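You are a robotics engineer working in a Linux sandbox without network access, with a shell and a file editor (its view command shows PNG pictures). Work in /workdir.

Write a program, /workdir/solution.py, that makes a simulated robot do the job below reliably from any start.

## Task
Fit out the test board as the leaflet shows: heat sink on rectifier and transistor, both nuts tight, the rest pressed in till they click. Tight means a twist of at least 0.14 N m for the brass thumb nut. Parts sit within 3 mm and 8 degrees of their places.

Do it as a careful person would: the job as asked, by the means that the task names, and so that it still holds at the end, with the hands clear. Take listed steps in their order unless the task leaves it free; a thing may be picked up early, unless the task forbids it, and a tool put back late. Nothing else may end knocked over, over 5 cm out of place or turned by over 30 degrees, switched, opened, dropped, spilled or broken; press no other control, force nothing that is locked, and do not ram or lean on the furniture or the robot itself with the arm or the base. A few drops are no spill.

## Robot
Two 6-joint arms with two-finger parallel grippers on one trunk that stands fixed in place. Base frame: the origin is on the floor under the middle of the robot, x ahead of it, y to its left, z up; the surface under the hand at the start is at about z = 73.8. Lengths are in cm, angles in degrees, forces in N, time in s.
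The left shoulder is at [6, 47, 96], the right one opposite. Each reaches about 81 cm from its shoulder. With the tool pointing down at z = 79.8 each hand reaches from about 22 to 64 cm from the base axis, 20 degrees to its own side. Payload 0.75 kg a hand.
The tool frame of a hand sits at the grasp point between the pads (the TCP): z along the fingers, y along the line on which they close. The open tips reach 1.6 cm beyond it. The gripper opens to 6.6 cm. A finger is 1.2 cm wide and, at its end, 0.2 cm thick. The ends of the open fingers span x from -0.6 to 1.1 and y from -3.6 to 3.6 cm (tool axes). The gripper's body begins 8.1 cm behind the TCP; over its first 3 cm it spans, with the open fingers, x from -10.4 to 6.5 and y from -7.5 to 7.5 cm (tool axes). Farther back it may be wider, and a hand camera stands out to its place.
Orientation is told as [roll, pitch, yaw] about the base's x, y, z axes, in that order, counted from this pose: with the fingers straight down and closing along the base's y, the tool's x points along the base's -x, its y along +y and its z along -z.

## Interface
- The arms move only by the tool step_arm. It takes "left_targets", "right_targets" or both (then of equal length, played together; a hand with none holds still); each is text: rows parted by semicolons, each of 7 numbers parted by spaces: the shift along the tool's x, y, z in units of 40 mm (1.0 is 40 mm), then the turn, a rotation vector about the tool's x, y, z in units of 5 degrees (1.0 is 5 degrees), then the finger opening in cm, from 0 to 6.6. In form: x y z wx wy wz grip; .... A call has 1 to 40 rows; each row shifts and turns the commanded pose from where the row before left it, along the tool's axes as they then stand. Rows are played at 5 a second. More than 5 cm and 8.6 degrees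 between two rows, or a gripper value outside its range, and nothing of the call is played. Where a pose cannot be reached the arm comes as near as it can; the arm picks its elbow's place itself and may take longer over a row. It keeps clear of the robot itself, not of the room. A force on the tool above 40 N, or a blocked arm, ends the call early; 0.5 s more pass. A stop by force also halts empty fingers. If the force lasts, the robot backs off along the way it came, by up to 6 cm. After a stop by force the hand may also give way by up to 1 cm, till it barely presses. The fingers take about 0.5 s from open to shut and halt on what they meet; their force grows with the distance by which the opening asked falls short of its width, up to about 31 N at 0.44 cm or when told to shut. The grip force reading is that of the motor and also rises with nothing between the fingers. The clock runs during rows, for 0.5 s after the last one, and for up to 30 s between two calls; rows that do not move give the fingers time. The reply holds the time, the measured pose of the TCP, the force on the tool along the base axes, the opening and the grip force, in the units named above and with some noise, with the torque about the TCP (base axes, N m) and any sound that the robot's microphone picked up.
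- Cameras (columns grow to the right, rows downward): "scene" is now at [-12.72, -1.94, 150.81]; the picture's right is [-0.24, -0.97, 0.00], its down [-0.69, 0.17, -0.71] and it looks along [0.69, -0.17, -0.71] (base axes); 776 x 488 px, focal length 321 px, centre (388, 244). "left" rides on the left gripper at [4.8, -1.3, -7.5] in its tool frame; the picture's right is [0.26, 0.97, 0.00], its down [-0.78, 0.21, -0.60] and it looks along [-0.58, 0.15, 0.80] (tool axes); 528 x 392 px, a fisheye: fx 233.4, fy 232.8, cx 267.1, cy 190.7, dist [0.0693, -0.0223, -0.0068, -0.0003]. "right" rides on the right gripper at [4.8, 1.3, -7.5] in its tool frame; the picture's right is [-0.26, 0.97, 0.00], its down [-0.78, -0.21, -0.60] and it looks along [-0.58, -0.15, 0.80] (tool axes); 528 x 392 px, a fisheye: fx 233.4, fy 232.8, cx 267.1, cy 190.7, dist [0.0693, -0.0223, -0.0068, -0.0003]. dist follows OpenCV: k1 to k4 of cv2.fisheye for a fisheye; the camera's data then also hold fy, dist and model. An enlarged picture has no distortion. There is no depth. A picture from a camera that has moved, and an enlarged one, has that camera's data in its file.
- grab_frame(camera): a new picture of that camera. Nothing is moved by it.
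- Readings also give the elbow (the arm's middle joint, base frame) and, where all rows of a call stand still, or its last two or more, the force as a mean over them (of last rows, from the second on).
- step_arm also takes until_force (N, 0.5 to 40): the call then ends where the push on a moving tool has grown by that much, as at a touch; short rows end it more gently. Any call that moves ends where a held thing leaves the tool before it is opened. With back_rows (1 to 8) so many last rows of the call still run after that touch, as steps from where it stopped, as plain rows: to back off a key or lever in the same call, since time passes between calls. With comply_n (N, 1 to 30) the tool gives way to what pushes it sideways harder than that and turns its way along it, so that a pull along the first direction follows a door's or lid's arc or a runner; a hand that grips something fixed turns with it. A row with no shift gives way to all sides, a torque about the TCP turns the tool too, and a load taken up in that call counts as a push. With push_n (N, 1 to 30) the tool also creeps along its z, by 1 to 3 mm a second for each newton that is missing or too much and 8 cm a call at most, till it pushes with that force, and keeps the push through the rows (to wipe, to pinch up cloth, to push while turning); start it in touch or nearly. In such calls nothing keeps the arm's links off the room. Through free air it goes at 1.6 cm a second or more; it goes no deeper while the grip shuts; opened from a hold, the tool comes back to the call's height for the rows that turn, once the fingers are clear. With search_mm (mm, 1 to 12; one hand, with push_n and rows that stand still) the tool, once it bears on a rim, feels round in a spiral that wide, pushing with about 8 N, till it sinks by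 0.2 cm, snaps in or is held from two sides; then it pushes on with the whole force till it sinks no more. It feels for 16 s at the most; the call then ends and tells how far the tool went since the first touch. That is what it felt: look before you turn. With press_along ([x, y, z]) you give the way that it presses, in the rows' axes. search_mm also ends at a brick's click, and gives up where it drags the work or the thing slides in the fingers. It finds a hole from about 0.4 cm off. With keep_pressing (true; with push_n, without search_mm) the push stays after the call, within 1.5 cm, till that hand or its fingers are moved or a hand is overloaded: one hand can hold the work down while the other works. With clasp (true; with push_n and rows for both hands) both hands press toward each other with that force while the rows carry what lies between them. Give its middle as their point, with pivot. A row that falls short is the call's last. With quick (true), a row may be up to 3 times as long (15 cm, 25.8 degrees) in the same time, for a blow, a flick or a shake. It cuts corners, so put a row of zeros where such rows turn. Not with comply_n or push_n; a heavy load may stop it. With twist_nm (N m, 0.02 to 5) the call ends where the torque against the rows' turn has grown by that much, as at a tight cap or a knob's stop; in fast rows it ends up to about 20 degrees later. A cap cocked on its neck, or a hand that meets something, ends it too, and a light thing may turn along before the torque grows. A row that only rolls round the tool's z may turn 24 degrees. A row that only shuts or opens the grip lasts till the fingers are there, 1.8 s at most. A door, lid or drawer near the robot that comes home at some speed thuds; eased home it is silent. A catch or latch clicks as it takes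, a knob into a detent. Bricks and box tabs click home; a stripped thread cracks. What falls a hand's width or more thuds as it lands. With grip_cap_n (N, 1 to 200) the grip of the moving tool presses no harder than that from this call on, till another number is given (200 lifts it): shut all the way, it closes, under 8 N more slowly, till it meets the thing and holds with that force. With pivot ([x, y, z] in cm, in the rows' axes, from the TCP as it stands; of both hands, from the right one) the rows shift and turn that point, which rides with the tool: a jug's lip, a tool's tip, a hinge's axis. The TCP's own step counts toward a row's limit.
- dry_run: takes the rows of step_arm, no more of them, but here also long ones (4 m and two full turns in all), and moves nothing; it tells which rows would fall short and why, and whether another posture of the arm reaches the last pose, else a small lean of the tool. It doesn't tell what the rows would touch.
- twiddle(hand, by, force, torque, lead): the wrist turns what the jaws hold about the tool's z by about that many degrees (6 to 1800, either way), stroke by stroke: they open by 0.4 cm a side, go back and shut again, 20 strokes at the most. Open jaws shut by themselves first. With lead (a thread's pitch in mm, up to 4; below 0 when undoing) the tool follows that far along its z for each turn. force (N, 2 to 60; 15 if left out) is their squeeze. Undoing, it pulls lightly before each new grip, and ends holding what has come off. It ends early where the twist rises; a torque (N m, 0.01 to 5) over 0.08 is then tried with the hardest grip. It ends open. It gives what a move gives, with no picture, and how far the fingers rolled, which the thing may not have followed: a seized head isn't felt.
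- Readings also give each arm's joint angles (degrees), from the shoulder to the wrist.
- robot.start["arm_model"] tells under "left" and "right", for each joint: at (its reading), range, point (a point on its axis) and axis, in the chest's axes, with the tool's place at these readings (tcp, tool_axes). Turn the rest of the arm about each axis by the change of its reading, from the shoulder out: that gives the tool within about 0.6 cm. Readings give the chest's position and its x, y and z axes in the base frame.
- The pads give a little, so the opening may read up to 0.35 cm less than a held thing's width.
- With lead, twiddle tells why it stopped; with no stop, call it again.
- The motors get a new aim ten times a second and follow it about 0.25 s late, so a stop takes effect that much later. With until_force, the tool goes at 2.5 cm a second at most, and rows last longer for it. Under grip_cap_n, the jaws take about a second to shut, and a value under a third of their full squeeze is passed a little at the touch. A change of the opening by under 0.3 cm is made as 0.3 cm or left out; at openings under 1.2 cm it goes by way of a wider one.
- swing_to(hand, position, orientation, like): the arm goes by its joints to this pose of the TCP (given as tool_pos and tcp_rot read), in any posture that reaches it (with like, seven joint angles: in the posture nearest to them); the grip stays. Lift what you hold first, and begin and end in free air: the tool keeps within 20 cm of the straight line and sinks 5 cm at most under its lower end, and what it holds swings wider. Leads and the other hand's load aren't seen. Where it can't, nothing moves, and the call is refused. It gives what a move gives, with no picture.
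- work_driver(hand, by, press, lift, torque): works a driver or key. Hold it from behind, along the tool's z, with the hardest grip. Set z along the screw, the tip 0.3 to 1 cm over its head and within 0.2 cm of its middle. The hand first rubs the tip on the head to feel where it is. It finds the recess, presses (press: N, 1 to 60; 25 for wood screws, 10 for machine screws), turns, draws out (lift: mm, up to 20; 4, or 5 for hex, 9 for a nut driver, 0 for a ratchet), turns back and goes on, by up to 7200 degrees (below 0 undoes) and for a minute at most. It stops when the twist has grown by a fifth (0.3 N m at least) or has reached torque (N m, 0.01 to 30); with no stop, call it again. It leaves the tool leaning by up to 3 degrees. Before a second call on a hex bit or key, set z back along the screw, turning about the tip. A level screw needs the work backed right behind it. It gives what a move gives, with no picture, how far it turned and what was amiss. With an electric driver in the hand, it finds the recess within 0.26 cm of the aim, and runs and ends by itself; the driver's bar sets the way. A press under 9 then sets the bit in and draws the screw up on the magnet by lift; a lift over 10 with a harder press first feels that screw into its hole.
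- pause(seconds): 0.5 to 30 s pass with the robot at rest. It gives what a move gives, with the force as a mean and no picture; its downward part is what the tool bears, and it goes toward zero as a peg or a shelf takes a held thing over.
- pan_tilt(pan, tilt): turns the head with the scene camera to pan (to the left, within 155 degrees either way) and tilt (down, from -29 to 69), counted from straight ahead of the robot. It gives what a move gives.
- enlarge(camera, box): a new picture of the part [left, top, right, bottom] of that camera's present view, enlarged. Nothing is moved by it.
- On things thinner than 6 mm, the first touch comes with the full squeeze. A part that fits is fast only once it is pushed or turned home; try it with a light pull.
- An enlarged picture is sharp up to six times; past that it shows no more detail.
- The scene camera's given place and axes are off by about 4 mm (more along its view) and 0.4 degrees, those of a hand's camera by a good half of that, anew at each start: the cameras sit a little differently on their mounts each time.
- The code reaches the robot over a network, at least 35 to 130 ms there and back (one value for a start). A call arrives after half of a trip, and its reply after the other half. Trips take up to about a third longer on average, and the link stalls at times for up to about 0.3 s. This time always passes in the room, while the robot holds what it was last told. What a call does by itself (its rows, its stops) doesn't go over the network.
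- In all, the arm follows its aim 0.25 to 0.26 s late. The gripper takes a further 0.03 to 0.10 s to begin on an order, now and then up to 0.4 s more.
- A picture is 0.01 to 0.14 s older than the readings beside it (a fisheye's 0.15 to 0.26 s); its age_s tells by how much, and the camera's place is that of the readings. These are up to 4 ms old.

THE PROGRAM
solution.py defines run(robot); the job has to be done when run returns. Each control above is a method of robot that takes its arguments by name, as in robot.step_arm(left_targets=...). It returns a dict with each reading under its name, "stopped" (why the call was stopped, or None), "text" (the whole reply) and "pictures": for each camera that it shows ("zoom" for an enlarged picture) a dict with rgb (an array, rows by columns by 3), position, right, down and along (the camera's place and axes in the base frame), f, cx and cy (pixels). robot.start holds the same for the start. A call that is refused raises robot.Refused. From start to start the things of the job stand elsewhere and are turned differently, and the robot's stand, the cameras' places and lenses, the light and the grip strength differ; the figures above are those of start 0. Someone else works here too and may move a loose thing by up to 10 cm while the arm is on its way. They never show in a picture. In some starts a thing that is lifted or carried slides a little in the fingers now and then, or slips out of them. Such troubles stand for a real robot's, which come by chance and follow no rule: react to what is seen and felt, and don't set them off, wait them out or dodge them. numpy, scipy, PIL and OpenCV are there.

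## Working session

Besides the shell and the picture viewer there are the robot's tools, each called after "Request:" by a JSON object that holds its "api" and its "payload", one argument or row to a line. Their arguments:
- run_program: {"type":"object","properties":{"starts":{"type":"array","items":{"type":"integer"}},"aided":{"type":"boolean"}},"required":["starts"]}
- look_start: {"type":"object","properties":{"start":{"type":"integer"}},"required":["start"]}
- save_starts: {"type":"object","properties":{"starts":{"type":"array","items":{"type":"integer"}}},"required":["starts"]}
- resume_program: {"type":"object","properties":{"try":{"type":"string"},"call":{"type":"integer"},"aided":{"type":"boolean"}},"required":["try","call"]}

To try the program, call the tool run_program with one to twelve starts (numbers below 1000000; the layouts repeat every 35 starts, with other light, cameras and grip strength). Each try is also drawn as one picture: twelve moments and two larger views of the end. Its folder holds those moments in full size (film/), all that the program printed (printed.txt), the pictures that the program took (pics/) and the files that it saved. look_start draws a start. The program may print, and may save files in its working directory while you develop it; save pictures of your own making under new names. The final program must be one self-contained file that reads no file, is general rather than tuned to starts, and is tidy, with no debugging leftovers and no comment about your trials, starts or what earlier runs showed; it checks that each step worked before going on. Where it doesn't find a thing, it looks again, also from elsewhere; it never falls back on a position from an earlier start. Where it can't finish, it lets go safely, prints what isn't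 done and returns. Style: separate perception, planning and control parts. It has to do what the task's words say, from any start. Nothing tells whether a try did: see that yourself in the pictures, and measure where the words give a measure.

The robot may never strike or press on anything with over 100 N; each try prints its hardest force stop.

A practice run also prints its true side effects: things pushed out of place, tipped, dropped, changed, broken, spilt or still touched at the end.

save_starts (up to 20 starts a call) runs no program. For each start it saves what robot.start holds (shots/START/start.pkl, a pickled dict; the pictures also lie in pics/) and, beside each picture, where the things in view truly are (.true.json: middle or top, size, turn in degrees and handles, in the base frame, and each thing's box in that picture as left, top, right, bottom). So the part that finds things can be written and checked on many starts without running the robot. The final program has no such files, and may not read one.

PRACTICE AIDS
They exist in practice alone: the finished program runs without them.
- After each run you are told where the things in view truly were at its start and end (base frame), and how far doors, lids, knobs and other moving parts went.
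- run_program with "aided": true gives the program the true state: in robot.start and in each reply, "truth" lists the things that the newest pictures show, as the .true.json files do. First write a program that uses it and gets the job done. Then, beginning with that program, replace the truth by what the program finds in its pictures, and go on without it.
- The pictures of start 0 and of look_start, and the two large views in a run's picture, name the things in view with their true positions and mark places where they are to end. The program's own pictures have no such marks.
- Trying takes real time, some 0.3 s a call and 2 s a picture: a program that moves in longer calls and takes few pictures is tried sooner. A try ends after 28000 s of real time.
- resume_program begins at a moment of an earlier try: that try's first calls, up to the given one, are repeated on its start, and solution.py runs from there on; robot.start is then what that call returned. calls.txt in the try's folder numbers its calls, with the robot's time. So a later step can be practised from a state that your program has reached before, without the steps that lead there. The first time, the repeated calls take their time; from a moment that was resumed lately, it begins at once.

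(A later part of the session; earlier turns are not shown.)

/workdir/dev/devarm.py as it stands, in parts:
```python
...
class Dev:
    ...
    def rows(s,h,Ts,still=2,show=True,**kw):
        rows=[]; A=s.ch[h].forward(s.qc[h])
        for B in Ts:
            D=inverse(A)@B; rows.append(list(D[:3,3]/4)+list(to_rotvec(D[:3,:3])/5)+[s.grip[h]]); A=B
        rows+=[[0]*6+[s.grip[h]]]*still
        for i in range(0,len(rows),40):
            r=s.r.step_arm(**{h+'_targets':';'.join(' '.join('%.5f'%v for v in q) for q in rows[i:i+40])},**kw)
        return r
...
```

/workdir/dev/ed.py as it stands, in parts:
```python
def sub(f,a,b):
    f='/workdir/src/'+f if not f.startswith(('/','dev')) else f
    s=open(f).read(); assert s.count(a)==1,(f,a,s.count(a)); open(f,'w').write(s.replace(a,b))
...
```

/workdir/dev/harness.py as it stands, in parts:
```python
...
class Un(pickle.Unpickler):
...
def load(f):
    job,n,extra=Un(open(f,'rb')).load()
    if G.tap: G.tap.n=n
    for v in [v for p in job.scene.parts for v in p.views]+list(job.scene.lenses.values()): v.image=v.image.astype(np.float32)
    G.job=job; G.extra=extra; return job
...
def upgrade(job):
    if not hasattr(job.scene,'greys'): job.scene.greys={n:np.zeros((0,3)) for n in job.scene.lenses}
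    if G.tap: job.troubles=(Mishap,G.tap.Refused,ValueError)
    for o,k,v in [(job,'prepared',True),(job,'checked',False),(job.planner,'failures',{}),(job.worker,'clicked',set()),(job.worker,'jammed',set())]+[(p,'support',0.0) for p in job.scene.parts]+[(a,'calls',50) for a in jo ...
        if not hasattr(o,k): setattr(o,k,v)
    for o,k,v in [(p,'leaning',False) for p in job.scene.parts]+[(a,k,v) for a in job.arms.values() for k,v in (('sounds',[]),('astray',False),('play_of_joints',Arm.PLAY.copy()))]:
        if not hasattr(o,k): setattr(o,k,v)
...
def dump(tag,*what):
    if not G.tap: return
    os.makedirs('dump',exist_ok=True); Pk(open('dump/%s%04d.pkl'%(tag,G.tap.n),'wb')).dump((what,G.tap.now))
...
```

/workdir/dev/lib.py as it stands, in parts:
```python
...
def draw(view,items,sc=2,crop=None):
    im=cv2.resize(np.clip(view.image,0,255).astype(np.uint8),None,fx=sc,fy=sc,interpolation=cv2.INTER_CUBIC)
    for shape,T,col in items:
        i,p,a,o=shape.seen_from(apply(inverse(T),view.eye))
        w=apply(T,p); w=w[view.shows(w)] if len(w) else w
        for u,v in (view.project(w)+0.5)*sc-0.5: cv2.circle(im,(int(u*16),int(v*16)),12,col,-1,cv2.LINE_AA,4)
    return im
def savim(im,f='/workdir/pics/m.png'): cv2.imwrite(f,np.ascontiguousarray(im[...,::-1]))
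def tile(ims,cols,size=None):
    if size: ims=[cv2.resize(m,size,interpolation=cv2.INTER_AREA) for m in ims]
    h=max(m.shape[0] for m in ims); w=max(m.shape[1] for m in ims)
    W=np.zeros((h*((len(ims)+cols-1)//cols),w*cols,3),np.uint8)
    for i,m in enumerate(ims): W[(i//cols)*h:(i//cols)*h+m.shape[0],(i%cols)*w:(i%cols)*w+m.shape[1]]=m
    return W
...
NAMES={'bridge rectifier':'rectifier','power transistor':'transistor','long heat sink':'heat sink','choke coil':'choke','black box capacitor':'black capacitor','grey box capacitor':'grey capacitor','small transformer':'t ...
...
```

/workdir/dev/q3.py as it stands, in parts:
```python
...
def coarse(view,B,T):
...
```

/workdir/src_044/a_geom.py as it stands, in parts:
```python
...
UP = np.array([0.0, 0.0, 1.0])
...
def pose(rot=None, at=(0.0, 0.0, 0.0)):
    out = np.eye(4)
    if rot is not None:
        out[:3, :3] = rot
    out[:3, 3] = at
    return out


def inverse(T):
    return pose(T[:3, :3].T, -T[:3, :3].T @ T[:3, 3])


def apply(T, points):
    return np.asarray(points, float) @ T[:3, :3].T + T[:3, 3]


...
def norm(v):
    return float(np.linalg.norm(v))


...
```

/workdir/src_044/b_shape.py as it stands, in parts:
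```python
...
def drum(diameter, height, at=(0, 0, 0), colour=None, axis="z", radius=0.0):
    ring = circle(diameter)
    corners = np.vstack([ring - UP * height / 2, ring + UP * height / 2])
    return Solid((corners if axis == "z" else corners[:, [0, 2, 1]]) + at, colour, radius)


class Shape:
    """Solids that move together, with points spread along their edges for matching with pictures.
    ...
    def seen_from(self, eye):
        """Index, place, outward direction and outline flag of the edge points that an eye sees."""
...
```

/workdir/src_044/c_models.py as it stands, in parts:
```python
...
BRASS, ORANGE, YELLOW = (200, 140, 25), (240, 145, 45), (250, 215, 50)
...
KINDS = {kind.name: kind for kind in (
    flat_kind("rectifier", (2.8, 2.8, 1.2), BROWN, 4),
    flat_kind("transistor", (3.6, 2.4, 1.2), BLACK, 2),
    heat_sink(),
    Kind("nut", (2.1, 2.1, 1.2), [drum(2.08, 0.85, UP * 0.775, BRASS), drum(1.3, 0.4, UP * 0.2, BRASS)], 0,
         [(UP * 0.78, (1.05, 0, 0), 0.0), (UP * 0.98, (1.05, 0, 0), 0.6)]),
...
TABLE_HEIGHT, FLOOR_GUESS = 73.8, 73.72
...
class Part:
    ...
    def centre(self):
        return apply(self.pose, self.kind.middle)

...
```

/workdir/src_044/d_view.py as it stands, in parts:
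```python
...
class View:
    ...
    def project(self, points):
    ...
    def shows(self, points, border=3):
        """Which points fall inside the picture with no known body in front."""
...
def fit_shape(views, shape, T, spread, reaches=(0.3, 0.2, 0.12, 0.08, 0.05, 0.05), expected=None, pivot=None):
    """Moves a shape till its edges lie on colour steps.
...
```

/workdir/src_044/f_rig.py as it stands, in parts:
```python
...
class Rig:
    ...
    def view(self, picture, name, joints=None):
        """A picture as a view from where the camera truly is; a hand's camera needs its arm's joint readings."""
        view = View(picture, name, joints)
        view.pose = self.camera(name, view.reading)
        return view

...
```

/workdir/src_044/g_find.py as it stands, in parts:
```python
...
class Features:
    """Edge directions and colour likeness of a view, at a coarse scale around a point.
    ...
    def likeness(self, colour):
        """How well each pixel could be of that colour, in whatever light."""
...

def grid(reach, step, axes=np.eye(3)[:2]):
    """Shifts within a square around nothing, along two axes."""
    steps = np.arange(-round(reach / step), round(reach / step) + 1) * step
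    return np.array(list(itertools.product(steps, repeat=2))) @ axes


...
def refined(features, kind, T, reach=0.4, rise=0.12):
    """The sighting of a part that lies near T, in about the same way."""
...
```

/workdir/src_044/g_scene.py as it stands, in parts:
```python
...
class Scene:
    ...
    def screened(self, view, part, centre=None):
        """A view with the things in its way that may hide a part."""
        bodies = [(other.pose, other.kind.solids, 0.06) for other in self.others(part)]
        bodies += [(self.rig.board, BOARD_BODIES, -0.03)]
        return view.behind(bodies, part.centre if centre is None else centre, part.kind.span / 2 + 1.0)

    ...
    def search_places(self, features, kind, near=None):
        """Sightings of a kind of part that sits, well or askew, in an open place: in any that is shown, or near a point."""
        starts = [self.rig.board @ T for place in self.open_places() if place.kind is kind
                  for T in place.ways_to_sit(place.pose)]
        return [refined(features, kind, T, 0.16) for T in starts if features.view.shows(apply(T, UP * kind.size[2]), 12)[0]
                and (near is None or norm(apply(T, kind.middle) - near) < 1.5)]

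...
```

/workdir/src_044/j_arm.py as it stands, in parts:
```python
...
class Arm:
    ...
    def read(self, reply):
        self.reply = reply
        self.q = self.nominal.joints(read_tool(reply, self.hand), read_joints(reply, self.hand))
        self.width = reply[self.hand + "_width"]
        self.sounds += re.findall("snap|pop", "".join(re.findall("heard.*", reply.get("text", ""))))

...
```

```bash
cd /workdir; grep -n "relay" runs/044_start404/log.txt | cut -c1-170 | head -50; cat dev/lib.py; cat dev/z8.py
```

```text
18:44 seen relay [ 40.69 -27.96  74.56] 0.31 0.5
430:681 examine relay merit 0.67 sup 0.93 sure 0.0 [-0.17  0.12  0.10] back 0.00 
432:683 examine relay merit 0.68 sup 0.95 sure 1.0 [ 0.02 -0.09  0.04] back 0.91 
434:683 plan relay right final cost 3.2 w 1.7 lean 50 40 room 13 5
435:685 examine relay merit 0.57 sup 0.95 sure 1.0 [-0.14 -0.16  0.00] back 0.92 
444:693 on board relay [ 0.00  0.01  0.02 -0.05 -0.18  0.11] sd [0.03 0.04 0.06] sup 0.89 len 12.7 true [0.00 0.00 0.84] yaw 123 tilt 91
455:708   board part relay [ 0.08 -0.00  0.06  0.62  0.05  0.21] sd [0.05 0.05 0.05] sup 0.93 len 16.0 true [0.00 0.00 0.04] yaw 85 tilt 90
456:708   board part relay [ 0.05 -0.02 -0.08 -0.39 -0.35  0.52] sd [0.03 0.03 0.06] sup 0.64 len 21.9 true [0.00 0.00 0.04] yaw 85 tilt 90
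457:708   board part relay [ 0.02 -0.00  0.14 -0.89  0.74 -0.57] sd [0.03 0.06 0.07] sup 0.66 len 19.3 true [0.00 0.00 0.04] yaw 85 tilt 90
458:708   board part relay [-0.03 -0.02 -0.04  0.17  1.58  0.45] sd [0.04 0.03 0.07] sup 0.69 len 17.1 true [0.00 0.00 0.04] yaw 85 tilt 90
459:708   board part relay [ 0.01 -0.11  0.03  0.46  0.84  0.45] sd [0.03 0.03 0.05] sup 0.68 len 21.6 true [0.00 0.00 0.04] yaw 85 tilt 90
460:708 in place? relay 0 [0.93 0.64 0.66 0.69 0.68] [ 0.08 -0.00  0.06  0.62  0.05  0.21] true [0.00 0.00 0.04] yaw 85 tilt 90
465:720 MISHAP the relay didn't click ['advance', 'bring', 'click']
486:729 seen relay [40.57 13.45 76.56] 0.59 0.4
488:731 examine relay merit 0.58 sup 0.96 sure 0.0 [-0.04  0.07  0.03] back 0.00 
490:733 examine relay merit 0.74 sup 0.96 sure 0.0 [ 0.03  0.08 -0.01] back 0.96 
492:735 examine relay merit 0.59 sup 0.98 sure 0.0 [-0.17  0.00 -0.04] back 0.96 
494:737 examine relay merit 0.76 sup 0.96 sure 0.0 [ 0.14  0.05 -0.00] back 0.94 
496:739 examine relay merit 0.55 sup 0.94 sure 0.0 [ 0.00 -0.06  0.02] back 0.97 
498:741 examine relay merit 0.56 sup 0.97 sure 0.0 [-0.13 -0.05 -0.02] back 0.95 
500:743 examine relay merit 0.53 sup 0.97 sure 0.0 [-0.03  0.04 -0.00] back 0.95 
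502:745 examine relay merit 0.53 sup 0.97 sure 0.0 [-0.02 -0.02  0.01] back 0.97 
504:745 plan relay left stage cost 5.0 w 1.7 lean 35 55 room 27 20
505:748 examine relay merit 0.48 sup 0.99 sure 0.0 [ 0.05  0.02 -0.00] back 0.97 
509:751 MISHAP the fingers closed to 2.3 cm on the relay ['advance', 'bring', 'pick']
530:760 seen relay [40.57 13.45 76.56] 0.59 0.5
532:762 examine relay merit 0.61 sup 0.97 sure 0.0 [-0.04  0.04  0.03] back 0.00 
534:764 examine relay merit 0.72 sup 0.96 sure 0.0 [ 0.03  0.08 -0.00] back 0.97 
536:766 examine relay merit 0.55 sup 0.97 sure 0.0 [-0.16  0.09 -0.05] back 0.95 
538:768 examine relay merit 0.73 sup 0.96 sure 0.0 [ 0.14  0.07 -0.00] back 0.96 
540:770 examine relay merit 0.55 sup 0.93 sure 0.0 [ 0.09 -0.11  0.03] back 0.96 
542:772 examine relay merit 0.56 sup 0.97 sure 0.0 [-0.14  0.05 -0.04] back 0.95 
544:774 examine relay merit 0.55 sup 0.97 sure 0.0 [ 0.04 -0.06  0.02] back 0.95 
546:776 examine relay merit 0.53 sup 0.96 sure 0.0 [0.03 0.03 0.00] back 0.97 
548:776 plan relay left stage cost 5.0 w 1.7 lean 45 45 room 32 32
549:778 examine relay merit 0.45 sup 0.95 sure 0.0 [-0.06 -0.07  0.02] back 0.97 
553:781 MISHAP the fingers closed to 2.3 cm on the relay ['advance', 'bring', 'pick']
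574:790 seen relay [40.57 13.46 76.56] 0.59 0.4
576:792 examine relay merit 0.61 sup 0.96 sure 0.0 [0.12 0.04 0.03] back 0.00 
578:794 examine relay merit 0.73 sup 0.96 sure 0.0 [-0.15  0.12 -0.00] back 0.96 
580:796 examine relay merit 0.58 sup 0.97 sure 0.0 [-0.04  0.10 -0.05] back 0.95 
582:798 examine relay merit 0.74 sup 0.96 sure 0.0 [ 0.03  0.00 -0.00] back 0.97 
584:800 examine relay merit 0.57 sup 0.94 sure 0.0 [-0.01 -0.01  0.03] back 0.96 
586:802 examine relay merit 0.54 sup 0.97 sure 0.0 [-0.10 -0.04 -0.02] back 0.95 
588:804 examine relay merit 0.56 sup 0.97 sure 0.0 [-0.10  0.07 -0.05] back 0.96 
590:806 examine relay merit 0.53 sup 0.97 sure 0.0 [-0.01 -0.06 -0.01] back 0.97 
592:806 MISHAP no way is found to take the relay to its place ['advance', 'bring', 'first_transfer']
613:814 seen relay [40.57 13.45 76.56] 0.59 0.4
615:816 examine relay merit 0.62 sup 0.95 sure 1.0 [ 0.03  0.04 -0.02] back 0.00 
617:816 plan relay left stage cost 3.0 w 1.7 lean 5 5 room 33 22
import glob,os,pickle,json,time
for _f in sorted(glob.glob("/workdir/src/*.py"))+["/workdir/dev/harness.py"]:
    exec(compile(open(_f).read(),_f,'exec'))
np.set_printoptions(suppress=True,linewidth=200)
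def draw(view,items,sc=2,crop=None):
    im=cv2.resize(np.clip(view.image,0,255).astype(np.uint8),None,fx=sc,fy=sc,interpolation=cv2.INTER_CUBIC)
    for shape,T,col in items:
        i,p,a,o=shape.seen_from(apply(inverse(T),view.eye))
        w=apply(T,p); w=w[view.shows(w)] if len(w) else w
        for u,v in (view.project(w)+0.5)*sc-0.5: cv2.circle(im,(int(u*16),int(v*16)),12,col,-1,cv2.LINE_AA,4)
    return im
def savim(im,f='/workdir/pics/m.png'): cv2.imwrite(f,np.ascontiguousarray(im[...,::-1]))
def tile(ims,cols,size=None):
    if size: ims=[cv2.resize(m,size,interpolation=cv2.INTER_AREA) for m in ims]
    h=max(m.shape[0] for m in ims); w=max(m.shape[1] for m in ims)
    W=np.zeros((h*((len(ims)+cols-1)//cols),w*cols,3),np.uint8)
    for i,m in enumerate(ims): W[(i//cols)*h:(i//cols)*h+m.shape[0],(i%cols)*w:(i%cols)*w+m.shape[1]]=m
    return W
def Q(r,h): return np.delete(np.array(r[h+'_joint angles'],float),2)
NAMES={'bridge rectifier':'rectifier','power transistor':'transistor','long heat sink':'heat sink','choke coil':'choke','black box capacitor':'black capacitor','grey box capacitor':'grey capacitor','small transformer':'transformer','yellow box capacitor':'yellow capacitor','plug-in relay':'relay','blue can capacitor':'blue can','purple can capacitor':'purple can','fuse carrier':'fuse carrier','control card':'control card','round buzzer':'buzzer','brass thumb nut':'nut'}
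def true_pose(x,sign=1):
    k=KINDS[NAMES[x['name']]]; R=turn('z',x['yaw'])@turn('x',sign*x['tilt'])
    return k,pose(R,np.array(x['centre'])-R@k.middle)
def loadrig(s):
    rig=Rig(pickle.load(open(f'/workdir/shots/{s}/start.pkl','rb'))); rig.errors,rig.first_guess=pickle.load(open(f'/workdir/dev/rig{s}.pkl','rb'))
    rig.errors=np.r_[rig.errors,np.zeros(42-len(rig.errors))]; rig.correct_chains()
    return rig
STARTS=[0,1,2,3,7,8,10,11,14,16]
def loadrun(d,cp='cal2'):
    c=pickle.load(open(f'/workdir/runs/{d}/{cp}.pkl','rb')); rig=Rig(c['start']); rig.errors,rig.first_guess,rig.sightings=c['rig']
    rig.errors=np.r_[rig.errors,np.zeros(42-len(rig.errors))]; rig.correct_chains()
    return rig,c
def mkview(rig,rec):
    tag,h,pic,q,w,now=rec; v=rig.view(pic,h,q)
    if h!='scene':
        T=rig.chains[h].forward(v.reading); v.blockers=[(T@pose(None,[0,k*w/2,0]),FINGERS[k],.12) for k in (1,-1)]
    return v
def loadviews(d): return pickle.load(open(f'/workdir/runs/{d}/views.pkl','rb'))
def plot(X,Y,title='',size=(700,260),lim=None):
    X=np.array(X,float); Y=np.array(Y,float).reshape(len(X),-1); im=np.full((size[1],size[0],3),255,np.uint8)
    lo,hi=lim or (np.nanmin(Y),np.nanmax(Y))
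    px=lambda x:(x-X.min())/(np.ptp(X)+1e-9)*(size[0]-50)+45; py=lambda y:size[1]-20-(np.clip(y,lo,hi)-lo)/(hi-lo)*(size[1]-35)
    for y in np.linspace(lo,hi,5): cv2.line(im,(45,int(py(y))),(size[0],int(py(y))),(210,210,210)); cv2.putText(im,'%.2f'%y,(0,int(py(y))+4),0,.4,(0,0,0))
    for x in np.linspace(X.min(),X.max(),9)[:-1]: cv2.putText(im,'%.0f'%x,(int(px(x)),size[1]-4),0,.4,(0,0,0))
    for y,c in zip(Y.T,[(220,0,0),(0,160,0),(0,0,230),(200,150,0),(160,0,200),(0,170,170)]):
        p=np.int32(np.c_[px(X),py(y)]); cv2.polylines(im,[p],False,c,1,cv2.LINE_AA)
        for u in p: cv2.circle(im,tuple(map(int,u)),2,c,-1)
    cv2.putText(im,title,(50,12),0,.45,(0,0,0)); return im
import functools
@functools.lru_cache(4)
def runinfo(run):
    d='/workdir/runs/'+run
    calls=[int(l.split()[0]) for l in open(d+'/calls.txt') if 'enlarge' in l]
    pics=sorted(glob.glob(d+'/pics/*_zoom.png'),key=lambda f:int(f.split('/')[-1].split('_')[0]))
    cp=sorted(glob.glob(d+'/cp*.pkl'),key=lambda f:int(f.split('cp')[-1][:-4]))
    return dict(zip(calls[-len(pics):],pics)),load(cp[-1]),armlog(run)
def view_at(run,n):
    pics,job,log=runinfo(run); f=pics[max(k for k in pics if k<=n)]; p=json.load(open(f[:-4]+'.json')); p['rgb']=cv2.imread(f)[...,::-1]
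    if p['position'][2]>140: return job.rig.view(p,'scene')
    qs={h:[r['q'] for r in log if r['hand']==h and r['n']<=n][-1] for h in HANDS}
    h=min(HANDS,key=lambda h:norm(job.rig.camera(h,qs[h])[:3,3]-p['position'])); v=job.rig.view(p,h,qs[h]); v.tool=job.rig.chains[h].forward(qs[h])
    return v
BOARDS=dict(enumerate([(53,5),(53,0),(58,0),(53,10),(53,5),(43,0),(53,5),(43,15),(58,-5),(58,5),(43,-5),(48,10),(48,0),(48,0),(43,0),(58,0),(48,15),(48,10),(48,15),(43,10)]))
def true_board(s): return pose(turn('z',-90),(BOARDS[s][0]+.3,BOARDS[s][1]+.2,75.56))
import sys; exec(open('/workdir/dev/lib.py').read()); os.chdir('/tmp')
def note(*a,**k): print(*a)
for a in sys.argv[1:]:
    run,n,name=a.split(':'); job=load('/workdir/runs/%s/cp%s.pkl'%(run.replace('_','_start'),n)); upgrade(job); sc,pl=job.scene,job.planner; pl.failures={}
    part=[p for p in sc.parts if p.kind.name.startswith(name) and not p.place][0]; place=[p for p in sc.open_places() if p.kind is part.kind][0]
    others=sc.others(part); print(a,part.centre-job.rig.board[:3,3],'low %.2f'%part.corners[:,2].min(),part.pose[:3,2],'near',[(p.kind.name,p.centre-part.centre) for p in others if norm(p.centre-part.centre)<6])
    floor=float(np.clip(part.corners[:,2].min()-0.05,TABLE_HEIGHT-0.3,TABLE_HEIGHT))
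    here=Station(pl,part.kind,[(part.pose,0.0)],Terrain(job.rig.board,others,floor),pl.ROOM_TO_PICK); r=np.isfinite(here.costs).sum(); here.add_crowding()
    end=pl.final_station(place,Terrain(job.rig.board,others))
    print('  reachable',r,'free',np.isfinite(here.costs).sum(),here.costs.min(),'final',np.isfinite(end.costs).sum(),end.costs.min())
    t=time.time()
    try: pl.first_transfer(part,place,others)
    except Mishap as e: print('  ',e)
    print('  %.1fs'%(time.time()-t))
```

```bash
cd /workdir; cat > dev/n1.py <<'E'
import sys; exec(open('/workdir/dev/lib.py').read()); os.chdir('/tmp')
def note(*a,**k): pass
def loadd(f):
    (what,now)=Un(open(f,'rb')).load()
    for v in what:
        if isinstance(v,View): v.image=v.image.astype(np.float32)
    return what,now
ims=[]; rows=[]
for f in sorted(glob.glob('/workdir/runs/04[24]*/dump/exam*.pkl')):
    if os.path.getsize(f)>0:
        try: (part,view,oth,board),now=loadd(f)
        except Exception as e: continue
        if part.kind.name!='nut': continue
        l=[x for x in now if NAMES.get(x['name'])=='nut']
        x=min(l,key=lambda x:norm(np.subtract(x['centre'],part.centre))) if l else None
        rows.append((f,x['tilt'] if x else -1))
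pickle.dump(rows,open('/tmp/nuts.pkl','wb'))
print(len(rows),[(f.split('/')[-3][-3:]+f[-8:-4],round(t)) for f,t in rows if t>5 or t<0])
sel=[r for r in rows if r[1]>100][:6]+[r for r in rows if 0<=r[1]<5][::14][:6]
for f,t in sel:
    (part,view,oth,board),now=loadd(f); u=view.project(part.centre); r=int(2*view.focal[0]/norm(view.eye-part.centre)); x,y=u.astype(int)
    ims.append(cv2.resize(np.clip(view.image,0,255).astype(np.uint8)[max(y-r,0):y+r,max(x-r,0):x+r],(260,260)))
savim(tile(ims,6))
E
OMP_NUM_THREADS=1 python3 dev/n1.py
```

```text
93 [('rt10169', -1), ('rt10171', -1), ('rt10194', -1), ('rt10196', -1), ('rt10208', -1), ('rt10212', -1), ('t110134', -1), ('t110137', -1), ('t110158', -1), ('t110161', -1), ('t120135', -1), ('t120137', -1), ('t120157', -1), ('t120159', -1), ('t180130', -1), ('t180132', -1), ('t180152', -1), ('t180155', -1), ('rt60132', -1), ('rt60134', -1), ('rt60155', -1), ('rt60157', -1), ('rt70121', -1), ('rt70124', -1), ('rt70146', -1), ('rt70148', -1), ('rt80131', -1), ('rt80133', -1), ('rt80155', -1), ('rt80159', -1), ('rt90142', -1), ('rt90144', -1), ('rt90164', -1), ('rt90166', -1), ('3850134', -1), ('3850137', -1), ('3850161', -1), ('3850163', -1), ('3880138', -1), ('3880140', -1), ('3880163', -1), ('3880165', -1), ('3890219', -1), ('3890221', -1), ('3890245', -1), ('3890247', -1), ('3900129', -1), ('3900131', -1), ('3900154', -1), ('3900157', -1), ('3920159', -1), ('3920161', -1), ('3920184', -1), ('3920186', -1), ('3950122', -1), ('3950125', -1), ('3950147', -1), ('3950150', -1), ('3980257', -1), ('3980260', -1), ('3980277', -1), ('3980279', -1), ('3980281', -1), ('3980291', -1), ('3980294', -1), ('3980325', -1), ('3980336', -1), ('3980343', -1), ('3980345', -1), ('3990145', -1), ('3990148', -1), ('3990171', -1), ('3990174', -1), ('4010114',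 -1), ('4010117', -1), ('4010141', -1), ('4010143', -1), ('4020118', -1), ('4020120', -1), ('4020143', -1), ('4020147', -1), ('4040128', -1), ('4040130', -1), ('4040154', -1), ('4040156', -1)]
```

View /workdir/pics/m.png

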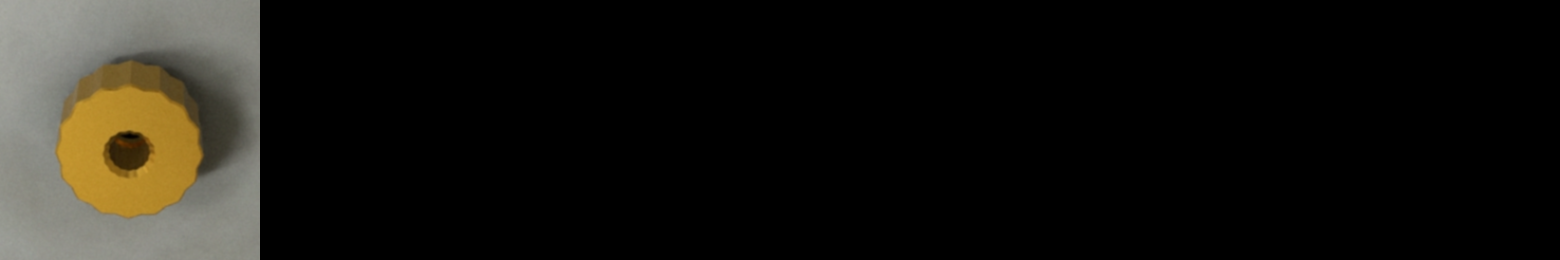

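```bash
cd /workdir; cat > dev/n2.py <<'E'
import sys; exec(open('/workdir/dev/lib.py').read()); os.chdir('/tmp')
def note(*a,**k): pass
def loadd(f):
    (what,now)=Un(open(f,'rb')).load()
    for v in what:
        if isinstance(v,View): v.image=v.image.astype(np.float32)
    return what,now
K=KINDS['nut']; ims=[]
HUB=Shape([drum(1.3,0.35,UP*1.375,BRASS)],(),0.1)
out=[]
for f,_ in pickle.load(open('/tmp/nuts.pkl','rb')):
    (part,view,oth,board),now=loadd(f)
    F=Features(view,part.centre,0.5)
    T0=pose(None,np.r_[part.centre[:2],FLOOR_GUESS])
    s=refined(F,K,T0,1.0); s2=refined(F,K,T0@K.upended,1.0)
    h=fit_shape([view],HUB,s.pose,(0.02,0.02,0.02,.2,.2,.2),(0.08,0.05))
    tag=f.split('/')[-3][-3:]+f[-8:-4]
    out.append((tag,h.support,s.merit,s2.merit,s.support,s2.support))
    if tag[:3]=='398' and tag>'3980270':
        u=view.project(part.centre); r=int(2*view.focal[0]/norm(view.eye-part.centre)); x,y=u.astype(int)
        ims.append(cv2.resize(np.clip(view.image,0,255).astype(np.uint8)[max(y-r,0):y+r,max(x-r,0):x+r],(260,260)))
for o in sorted(out,key=lambda o:-o[1])[:16]: print(o[0],np.array(o[1:]))
print([ (o[0],round(o[1],2)) for o in out if o[0][:3]=='398'])
savim(tile(ims,5))
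E
OMP_NUM_THREADS=1 python3 dev/n2.py; sed -n 1,116p src/b_shape.py | grep -n "def \|class " 
```

```text
3980294 [0.98 0.66 0.59 0.91 0.98]
3980291 [0.89 0.62 0.55 0.94 0.92]
3980281 [0.48 0.17 0.11 0.40 0.45]
3980277 [0.48 0.28 0.25 0.63 0.55]
rt20181 [0.30 0.76 0.39 0.93 0.65]
rt80133 [0.26 0.80 0.28 0.95 0.55]
rt20199 [0.26 0.73 0.37 0.92 0.72]
3990174 [0.25 0.80 0.31 0.95 0.56]
t120159 [0.23 0.84 0.48 0.97 0.72]
t120137 [0.21 0.78 0.32 0.91 0.53]
rt90166 [0.21 0.79 0.40 0.95 0.72]
rt20156 [0.20 0.76 0.29 0.92 0.54]
3990148 [0.20 0.81 0.29 0.92 0.46]
3880138 [0.18 0.83 0.47 0.96 0.70]
3980279 [0.18 0.13 0.12 0.52 0.56]
rt60157 [0.17 0.77 0.39 0.96 0.65]
[('3980257', np.float64(0.01)), ('3980260', np.float64(0.04)), ('3980277', np.float64(0.48)), ('3980279', np.float64(0.18)), ('3980281', np.float64(0.48)), ('3980291', np.float64(0.89)), ('3980294', np.float64(0.98)), ('3980325', np.float64(0.11)), ('3980336', np.float64(0.1)), ('3980343', np.float64(0.07)), ('3980345', np.float64(0.13))]
9:class Solid:
12:    def __init__(self, corners, colour=None, radius=0.0):
21:    def edges(self):
32:    def depth(self, points):
36:    def hides(self, points, eye, shrink=0.01):
52:def block(size, at=(0, 0, 0), colour=None, radius=0.0):
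57:def circle(diameter, count=32):
62:def drum(diameter, height, at=(0, 0, 0), colour=None, axis="z", radius=0.0):
68:class Shape:
75:    def __init__(self, solids, lines=(), spacing=0.12):
98:    def seen_from(self, eye):
```

View /workdir/pics/m.png

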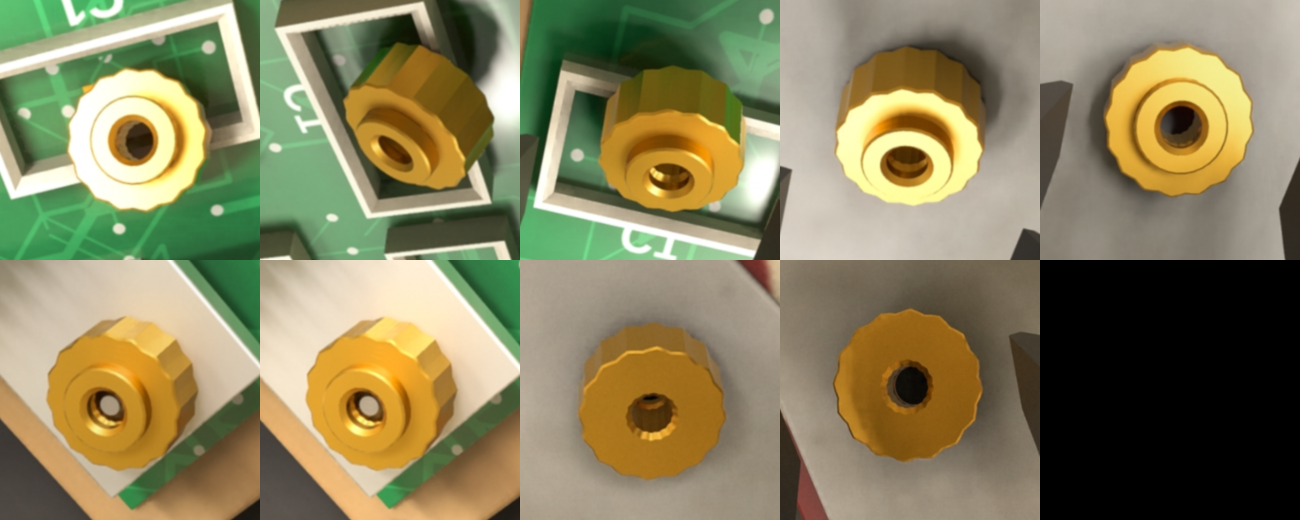

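```bash
cd /workdir; grep -n "rectifier" runs/044_start398/log.txt | cut -c1-170 | head -30; sed -n 68,116p src/b_shape.py
```

```text
12:42 seen rectifier [ 29.48 -27.53  74.29] 0.66 0.5
21:44 examine rectifier merit 0.76 sup 0.94 sure 1.0 [-0.06  0.10  0.09] back 0.00 
23:44 plan rectifier right stage cost 3.6 w 2.8 lean 0 0 room 23 33
24:46 examine rectifier merit 0.63 sup 0.96 sure 1.0 [0.06 0.05 0.02] back 0.93 
31:57 examine rectifier merit 0.46 sup 0.91 sure 1.0 [ 0.02 -0.00 -0.03] back 0.00 
33:57 plan rectifier left final cost 2.1 w 2.8 lean 25 25 room 15 10
34:61 examine rectifier merit 0.68 sup 0.97 sure 1.0 [-0.12 -0.15  0.10] back 0.88 
43:73 on board rectifier [-0.00  0.00  0.03 -0.07  0.06  0.01] sd [0.05 0.03 0.09] sup 0.97 len 7.1 true [-0.20  0.20  1.14] yaw -90 tilt 1
49:84   board part rectifier [ 0.01 -0.05  0.01  0.23  0.17 -0.07] sd [0.03 0.03 0.04] sup 0.88 len 17.9 true [ 0.00 -0.00  0.04] yaw -90 tilt 0
50:84   board part rectifier [-0.05 -0.02  0.00  0.46  0.28  0.33] sd [0.03 0.03 0.05] sup 0.87 len 23.7 true [ 0.00 -0.00  0.04] yaw -90 tilt 0
51:84   board part rectifier [ 0.01 -0.03 -0.26 -2.05  0.09  0.09] sd [0.03 0.03 0.04] sup 0.98 len 17.7 true [ 0.00 -0.00  0.04] yaw -90 tilt 0
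52:84   board part rectifier [ 0.08 -0.02  0.05 -0.16  1.41 -0.42] sd [0.03 0.03 0.05] sup 0.86 len 22.1 true [ 0.00 -0.00  0.04] yaw -90 tilt 0
53:84   board part rectifier [-0.05 -0.03  0.06  0.04 -0.46 -0.46] sd [0.03 0.03 0.03] sup 0.78 len 21.7 true [ 0.00 -0.00  0.04] yaw -90 tilt 0
54:84 in place? rectifier 2 [0.88 0.87 0.98 0.86 0.78] [ 0.01  0.21 -0.05  5.32  0.10  0.09] true [ 0.00 -0.00  0.04] yaw -90 tilt 0
55:84 MISHAP the rectifier isn't seen in its place ['advance', 'bring', 'lay', 'check_seat']
75:91 seen rectifier [53.82  5.25 76.76] 0.58 0.5
77:93 examine rectifier merit 0.76 sup 0.98 sure 1.0 [ 0.38 -0.01 -0.24] back 0.00 
79:93 plan rectifier left stage cost 3.8 w 2.8 lean 20 20 room 8 12
80:96 examine rectifier merit 0.85 sup 0.99 sure 1.0 [0.37 0.23 0.12] back 0.77 
82:96 plan rectifier left stage cost 3.9 w 2.8 lean 25 25 room 7 14
83:99 examine rectifier merit 0.88 sup 0.99 sure 1.0 [ 0.04 -0.20  0.06] back 0.75 
87:102 MISHAP the fingers closed to 0.0 cm on the rectifier ['advance', 'bring', 'pick']
107:110 seen rectifier [53.77  5.25 76.76] 0.58 0.5
109:112 examine rectifier merit 0.76 sup 0.97 sure 1.0 [ 0.68 -0.07 -0.57] back 0.00 
111:112 plan rectifier left stage cost 4.0 w 2.8 lean 25 25 room 10 14
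112:115 examine rectifier merit 0.83 sup 0.98 sure 1.0 [0.15 0.13 0.10] back 0.89 
119:128 examine rectifier merit 0.71 sup 0.98 sure 1.0 [ 0.00  0.04 -0.11] back 0.00 
121:128 plan rectifier left final cost 2.1 w 2.8 lean 25 25 room 15 10
122:130 examine rectifier merit 0.71 sup 0.98 sure 1.0 [-0.04 -0.02 -0.02] back 0.97 
131:140 on board rectifier [ 0.00  0.01  0.08  0.03  0.17 -0.17] sd [0.04 0.03 0.09] sup 0.98 len 7.2 true [0.00 0.20 1.44] yaw -90 tilt 0
class Shape:
    """Solids that move together, with points spread along their edges for matching with pictures.

    Further lines may be given, each by its ends, its two face normals and its kind: RIDGE or
    HOLLOW, plus GRADED if its first face is always the redder or lighter side in a picture.
    """

    def __init__(self, solids, lines=(), spacing=0.12):
        self.solids = list(solids)
        edges = [(*edge, RIDGE, solid.radius) for solid in self.solids for edge in solid.edges()]
        columns = []
        for a, b, n1, n2, kind, radius in edges + [(*line, 0.0) for line in lines]:
            a, b = np.asarray(a, float), np.asarray(b, float)
            length, tangent = norm(b - a), unit(b - a)
            trim = min(radius, length / 4) if length > 0.5 else 0.0
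            count = max(1, round((length - 2 * trim) / spacing))
            smooth = np.dot(n1, n2) > 0.95
            radius = 0.0 if smooth else radius
            inset = radius * (np.add(n1, n2)) / (1 + np.dot(n1, n2))
            for share in (np.arange(count) + 0.5) / count:
                columns.append(np.r_[a + tangent * (trim + share * (length - 2 * trim)) - inset, tangent, n1, n2,
                                     radius, smooth, kind, length / count])
        table = np.array(columns)
        for solid in self.solids:
            table = table[solid.depth(table[:, :3]) > -0.012 - 1.01 * table[:, 12]]
        self.points, self.tangents, self.first, self.second = (table[:, i:i + 3] for i in (0, 3, 6, 9))
        self.radii, self.lengths = table[:, 12], table[:, 15]
        kinds = table[:, 14].astype(int)
        self.smooth, self.hollow, self.graded = table[:, 13] > 0, kinds & HOLLOW > 0, kinds & GRADED > 0

    def seen_from(self, eye):
        """Index, place, outward direction and outline flag of the edge points that an eye sees."""
        rays = unit(eye - self.points)
        one, two = (self.first * rays).sum(1), (self.second * rays).sum(1)
        outline = ((one > 0) != (two > 0)) & ~self.hollow
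        crease = (np.minimum(one, two) > 0.12) & ~self.smooth
        index = np.flatnonzero(outline | crease)
        outline = outline[index]
        middle = unit(self.first[index] + self.second[index])
        across = unit(np.cross(self.tangents[index], rays[index]))
        away = np.where(outline[:, None] & ~self.graded[index, None], middle, self.second[index] - self.first[index])
        away[self.hollow[index]] *= -1
        across *= np.where((across * away).sum(1) < 0, -1.0, 1.0)[:, None]
        points = self.points[index] + np.where(outline[:, None], across, middle) * self.radii[index, None]
        keep = np.ones(len(index), bool)
        for solid in self.solids if len(self.solids) > 1 else ():
            keep[keep] = ~solid.hides(points[keep], eye, 0.015 + 0.6 * solid.radius)
        return index[keep], points[keep], across[keep], outline[keep]
```

```bash
cd /workdir; cat dev/ed.py; cat > /tmp/e1.py <<'E'
exec(open('/workdir/dev/ed.py').read())
sub('g_find','''

def grid(reach''','''
    def lining(self, kind, T):
        """The share of a part's outline along which its own colours lie just inside."""
        _, points, across, outline = kind.coarse.seen_from(apply(inverse(T), self.view.eye))
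        points = apply(T, (points - 0.14 * across)[outline])
        places = self.places(points[self.view.shows(points)])
        return np.max([self.likeness(solid.colour)[places] for solid in kind.solids], 0).mean() if len(places) else 1.0


def grid(reach''')
E
python3 /tmp/e1.py; cat > dev/n3.py <<'E'
import sys; exec(open('/workdir/dev/lib.py').read()); os.chdir('/tmp')
def note(*a,**k): pass
def loadd(f):
    (what,now)=Un(open(f,'rb')).load()
    for v in what:
        if isinstance(v,View): v.image=v.image.astype(np.float32)
    return what,now
job=load('/workdir/runs/044_start398/cp84.pkl'); upgrade(job); sc=job.scene; ims=[]
for n in (93,96,99,112,115):
    (part,view,oth,board),now=loadd('/workdir/runs/044_start398/dump/exam%04d.pkl'%n)
    for v in part.views: v.image=v.image.astype(np.float32)
    sc.parts=[part]; view=sc.screened(view,part); F=Features(view,part.centre,0.5); k=part.kind
    opts=[refined(F,k,part.pose,1.0)]+sc.search_places(F,k,part.centre)
    print(n,[ '%.2f/%.2f/%.2f z%.2f'%(o.merit,o.support,F.lining(k,o.pose),o.centre[2]-76.16) for o in opts])
    for o in opts[:2]:
        u=view.project(part.centre); r=int(3*view.focal[0]/norm(view.eye-part.centre)); im=draw(view,[(k.shape,o.pose,(255,0,255))],2); x,y=(u*2).astype(int)
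        ims.append(cv2.resize(im[max(y-2*r,0):y+2*r,max(x-2*r,0):x+2*r],(330,330),interpolation=cv2.INTER_AREA))
savim(tile(ims,4))
E
OMP_NUM_THREADS=1 python3 dev/n3.py
```

```text
def sub(f,a,b):
    f='/workdir/src/'+f if not f.startswith(('/','dev')) else f
    s=open(f).read(); assert s.count(a)==1,(f,a,s.count(a)); open(f,'w').write(s.replace(a,b))
def cut(f,a,b,new):
    f='/workdir/src/'+f if not f.startswith(('/','dev')) else f
    s=open(f).read(); assert s.count(a)==1,(f,a,s.count(a)); i=s.index(a); j=s.index(b,i+1) if b else len(s); open(f,'w').write(s[:i]+new+s[j:])Traceback (most recent call last):
  File "/tmp/e1.py", line 2, in <module>
    sub('g_find','''
    ~~~^^^^^^^^^^^^^
    
    
    ...<8 lines>...
    
    
    def grid(reach''')
    ^^^^^^^^^^^^^^^^^^
  File "<string>", line 3, in sub
FileNotFoundError: [Errno 2] No such file or directory: '/workdir/src/g_find'
Traceback (most recent call last):
  File "/workdir/dev/n3.py", line 14, in <module>
    print(n,[ '%.2f/%.2f/%.2f z%.2f'%(o.merit,o.support,F.lining(k,o.pose),o.centre[2]-76.16) for o in opts])
                                                        ^^^^^^^^
AttributeError: 'Features' object has no attribute 'lining'
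```

View /workdir/pics/m.png

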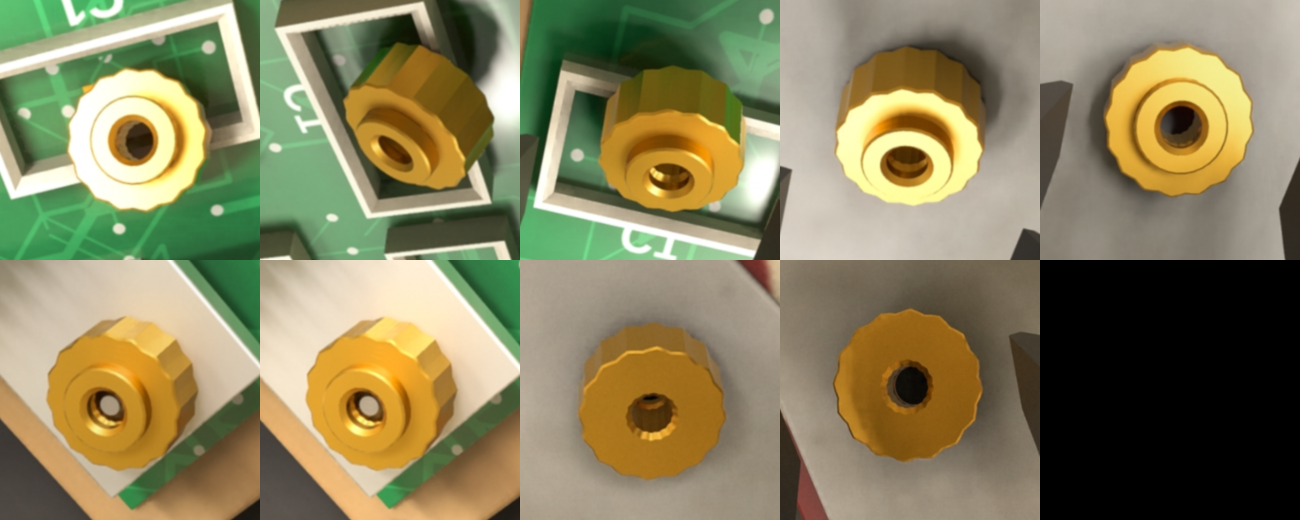

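```bash
cd /workdir; sed -i "s/sub('g_find',/sub('g_find.py',/" /tmp/e1.py; python3 /tmp/e1.py && OMP_NUM_THREADS=1 python3 dev/n3.py
```

```text
93 ['0.71/0.91/0.57 z0.53', '0.71/0.97/0.94 z-0.00', '0.71/0.96/0.85 z0.21', '0.55/0.86/0.61 z0.30', '0.68/0.95/0.78 z0.24', '0.75/0.97/0.78 z0.36']
96 ['0.86/0.99/0.61 z0.64', '0.83/0.97/0.97 z0.14', '0.86/0.98/0.74 z0.34', '0.85/0.99/0.68 z0.47', '0.81/0.97/0.67 z0.31', '0.88/0.98/0.73 z0.33']
99 ['0.88/0.99/0.75 z0.82', '0.77/0.91/0.94 z-0.00', '0.81/0.97/0.67 z0.38', '0.82/0.97/0.74 z0.33', '0.82/0.98/0.62 z0.44', '0.84/0.98/0.91 z0.27']
112 ['0.73/0.95/0.62 z0.60', '0.76/0.97/0.93 z0.03', '0.52/0.96/0.79 z0.28', '0.63/0.88/0.89 z0.19', '0.36/0.87/0.64 z0.21', '0.72/0.92/0.80 z0.19']
115 ['0.83/0.98/0.88 z0.16', '0.84/0.98/0.77 z0.24', '0.87/0.99/0.73 z0.55', '0.84/0.97/0.54 z0.34', '0.83/0.98/0.71 z0.32', '0.85/0.98/0.75 z0.34']
```

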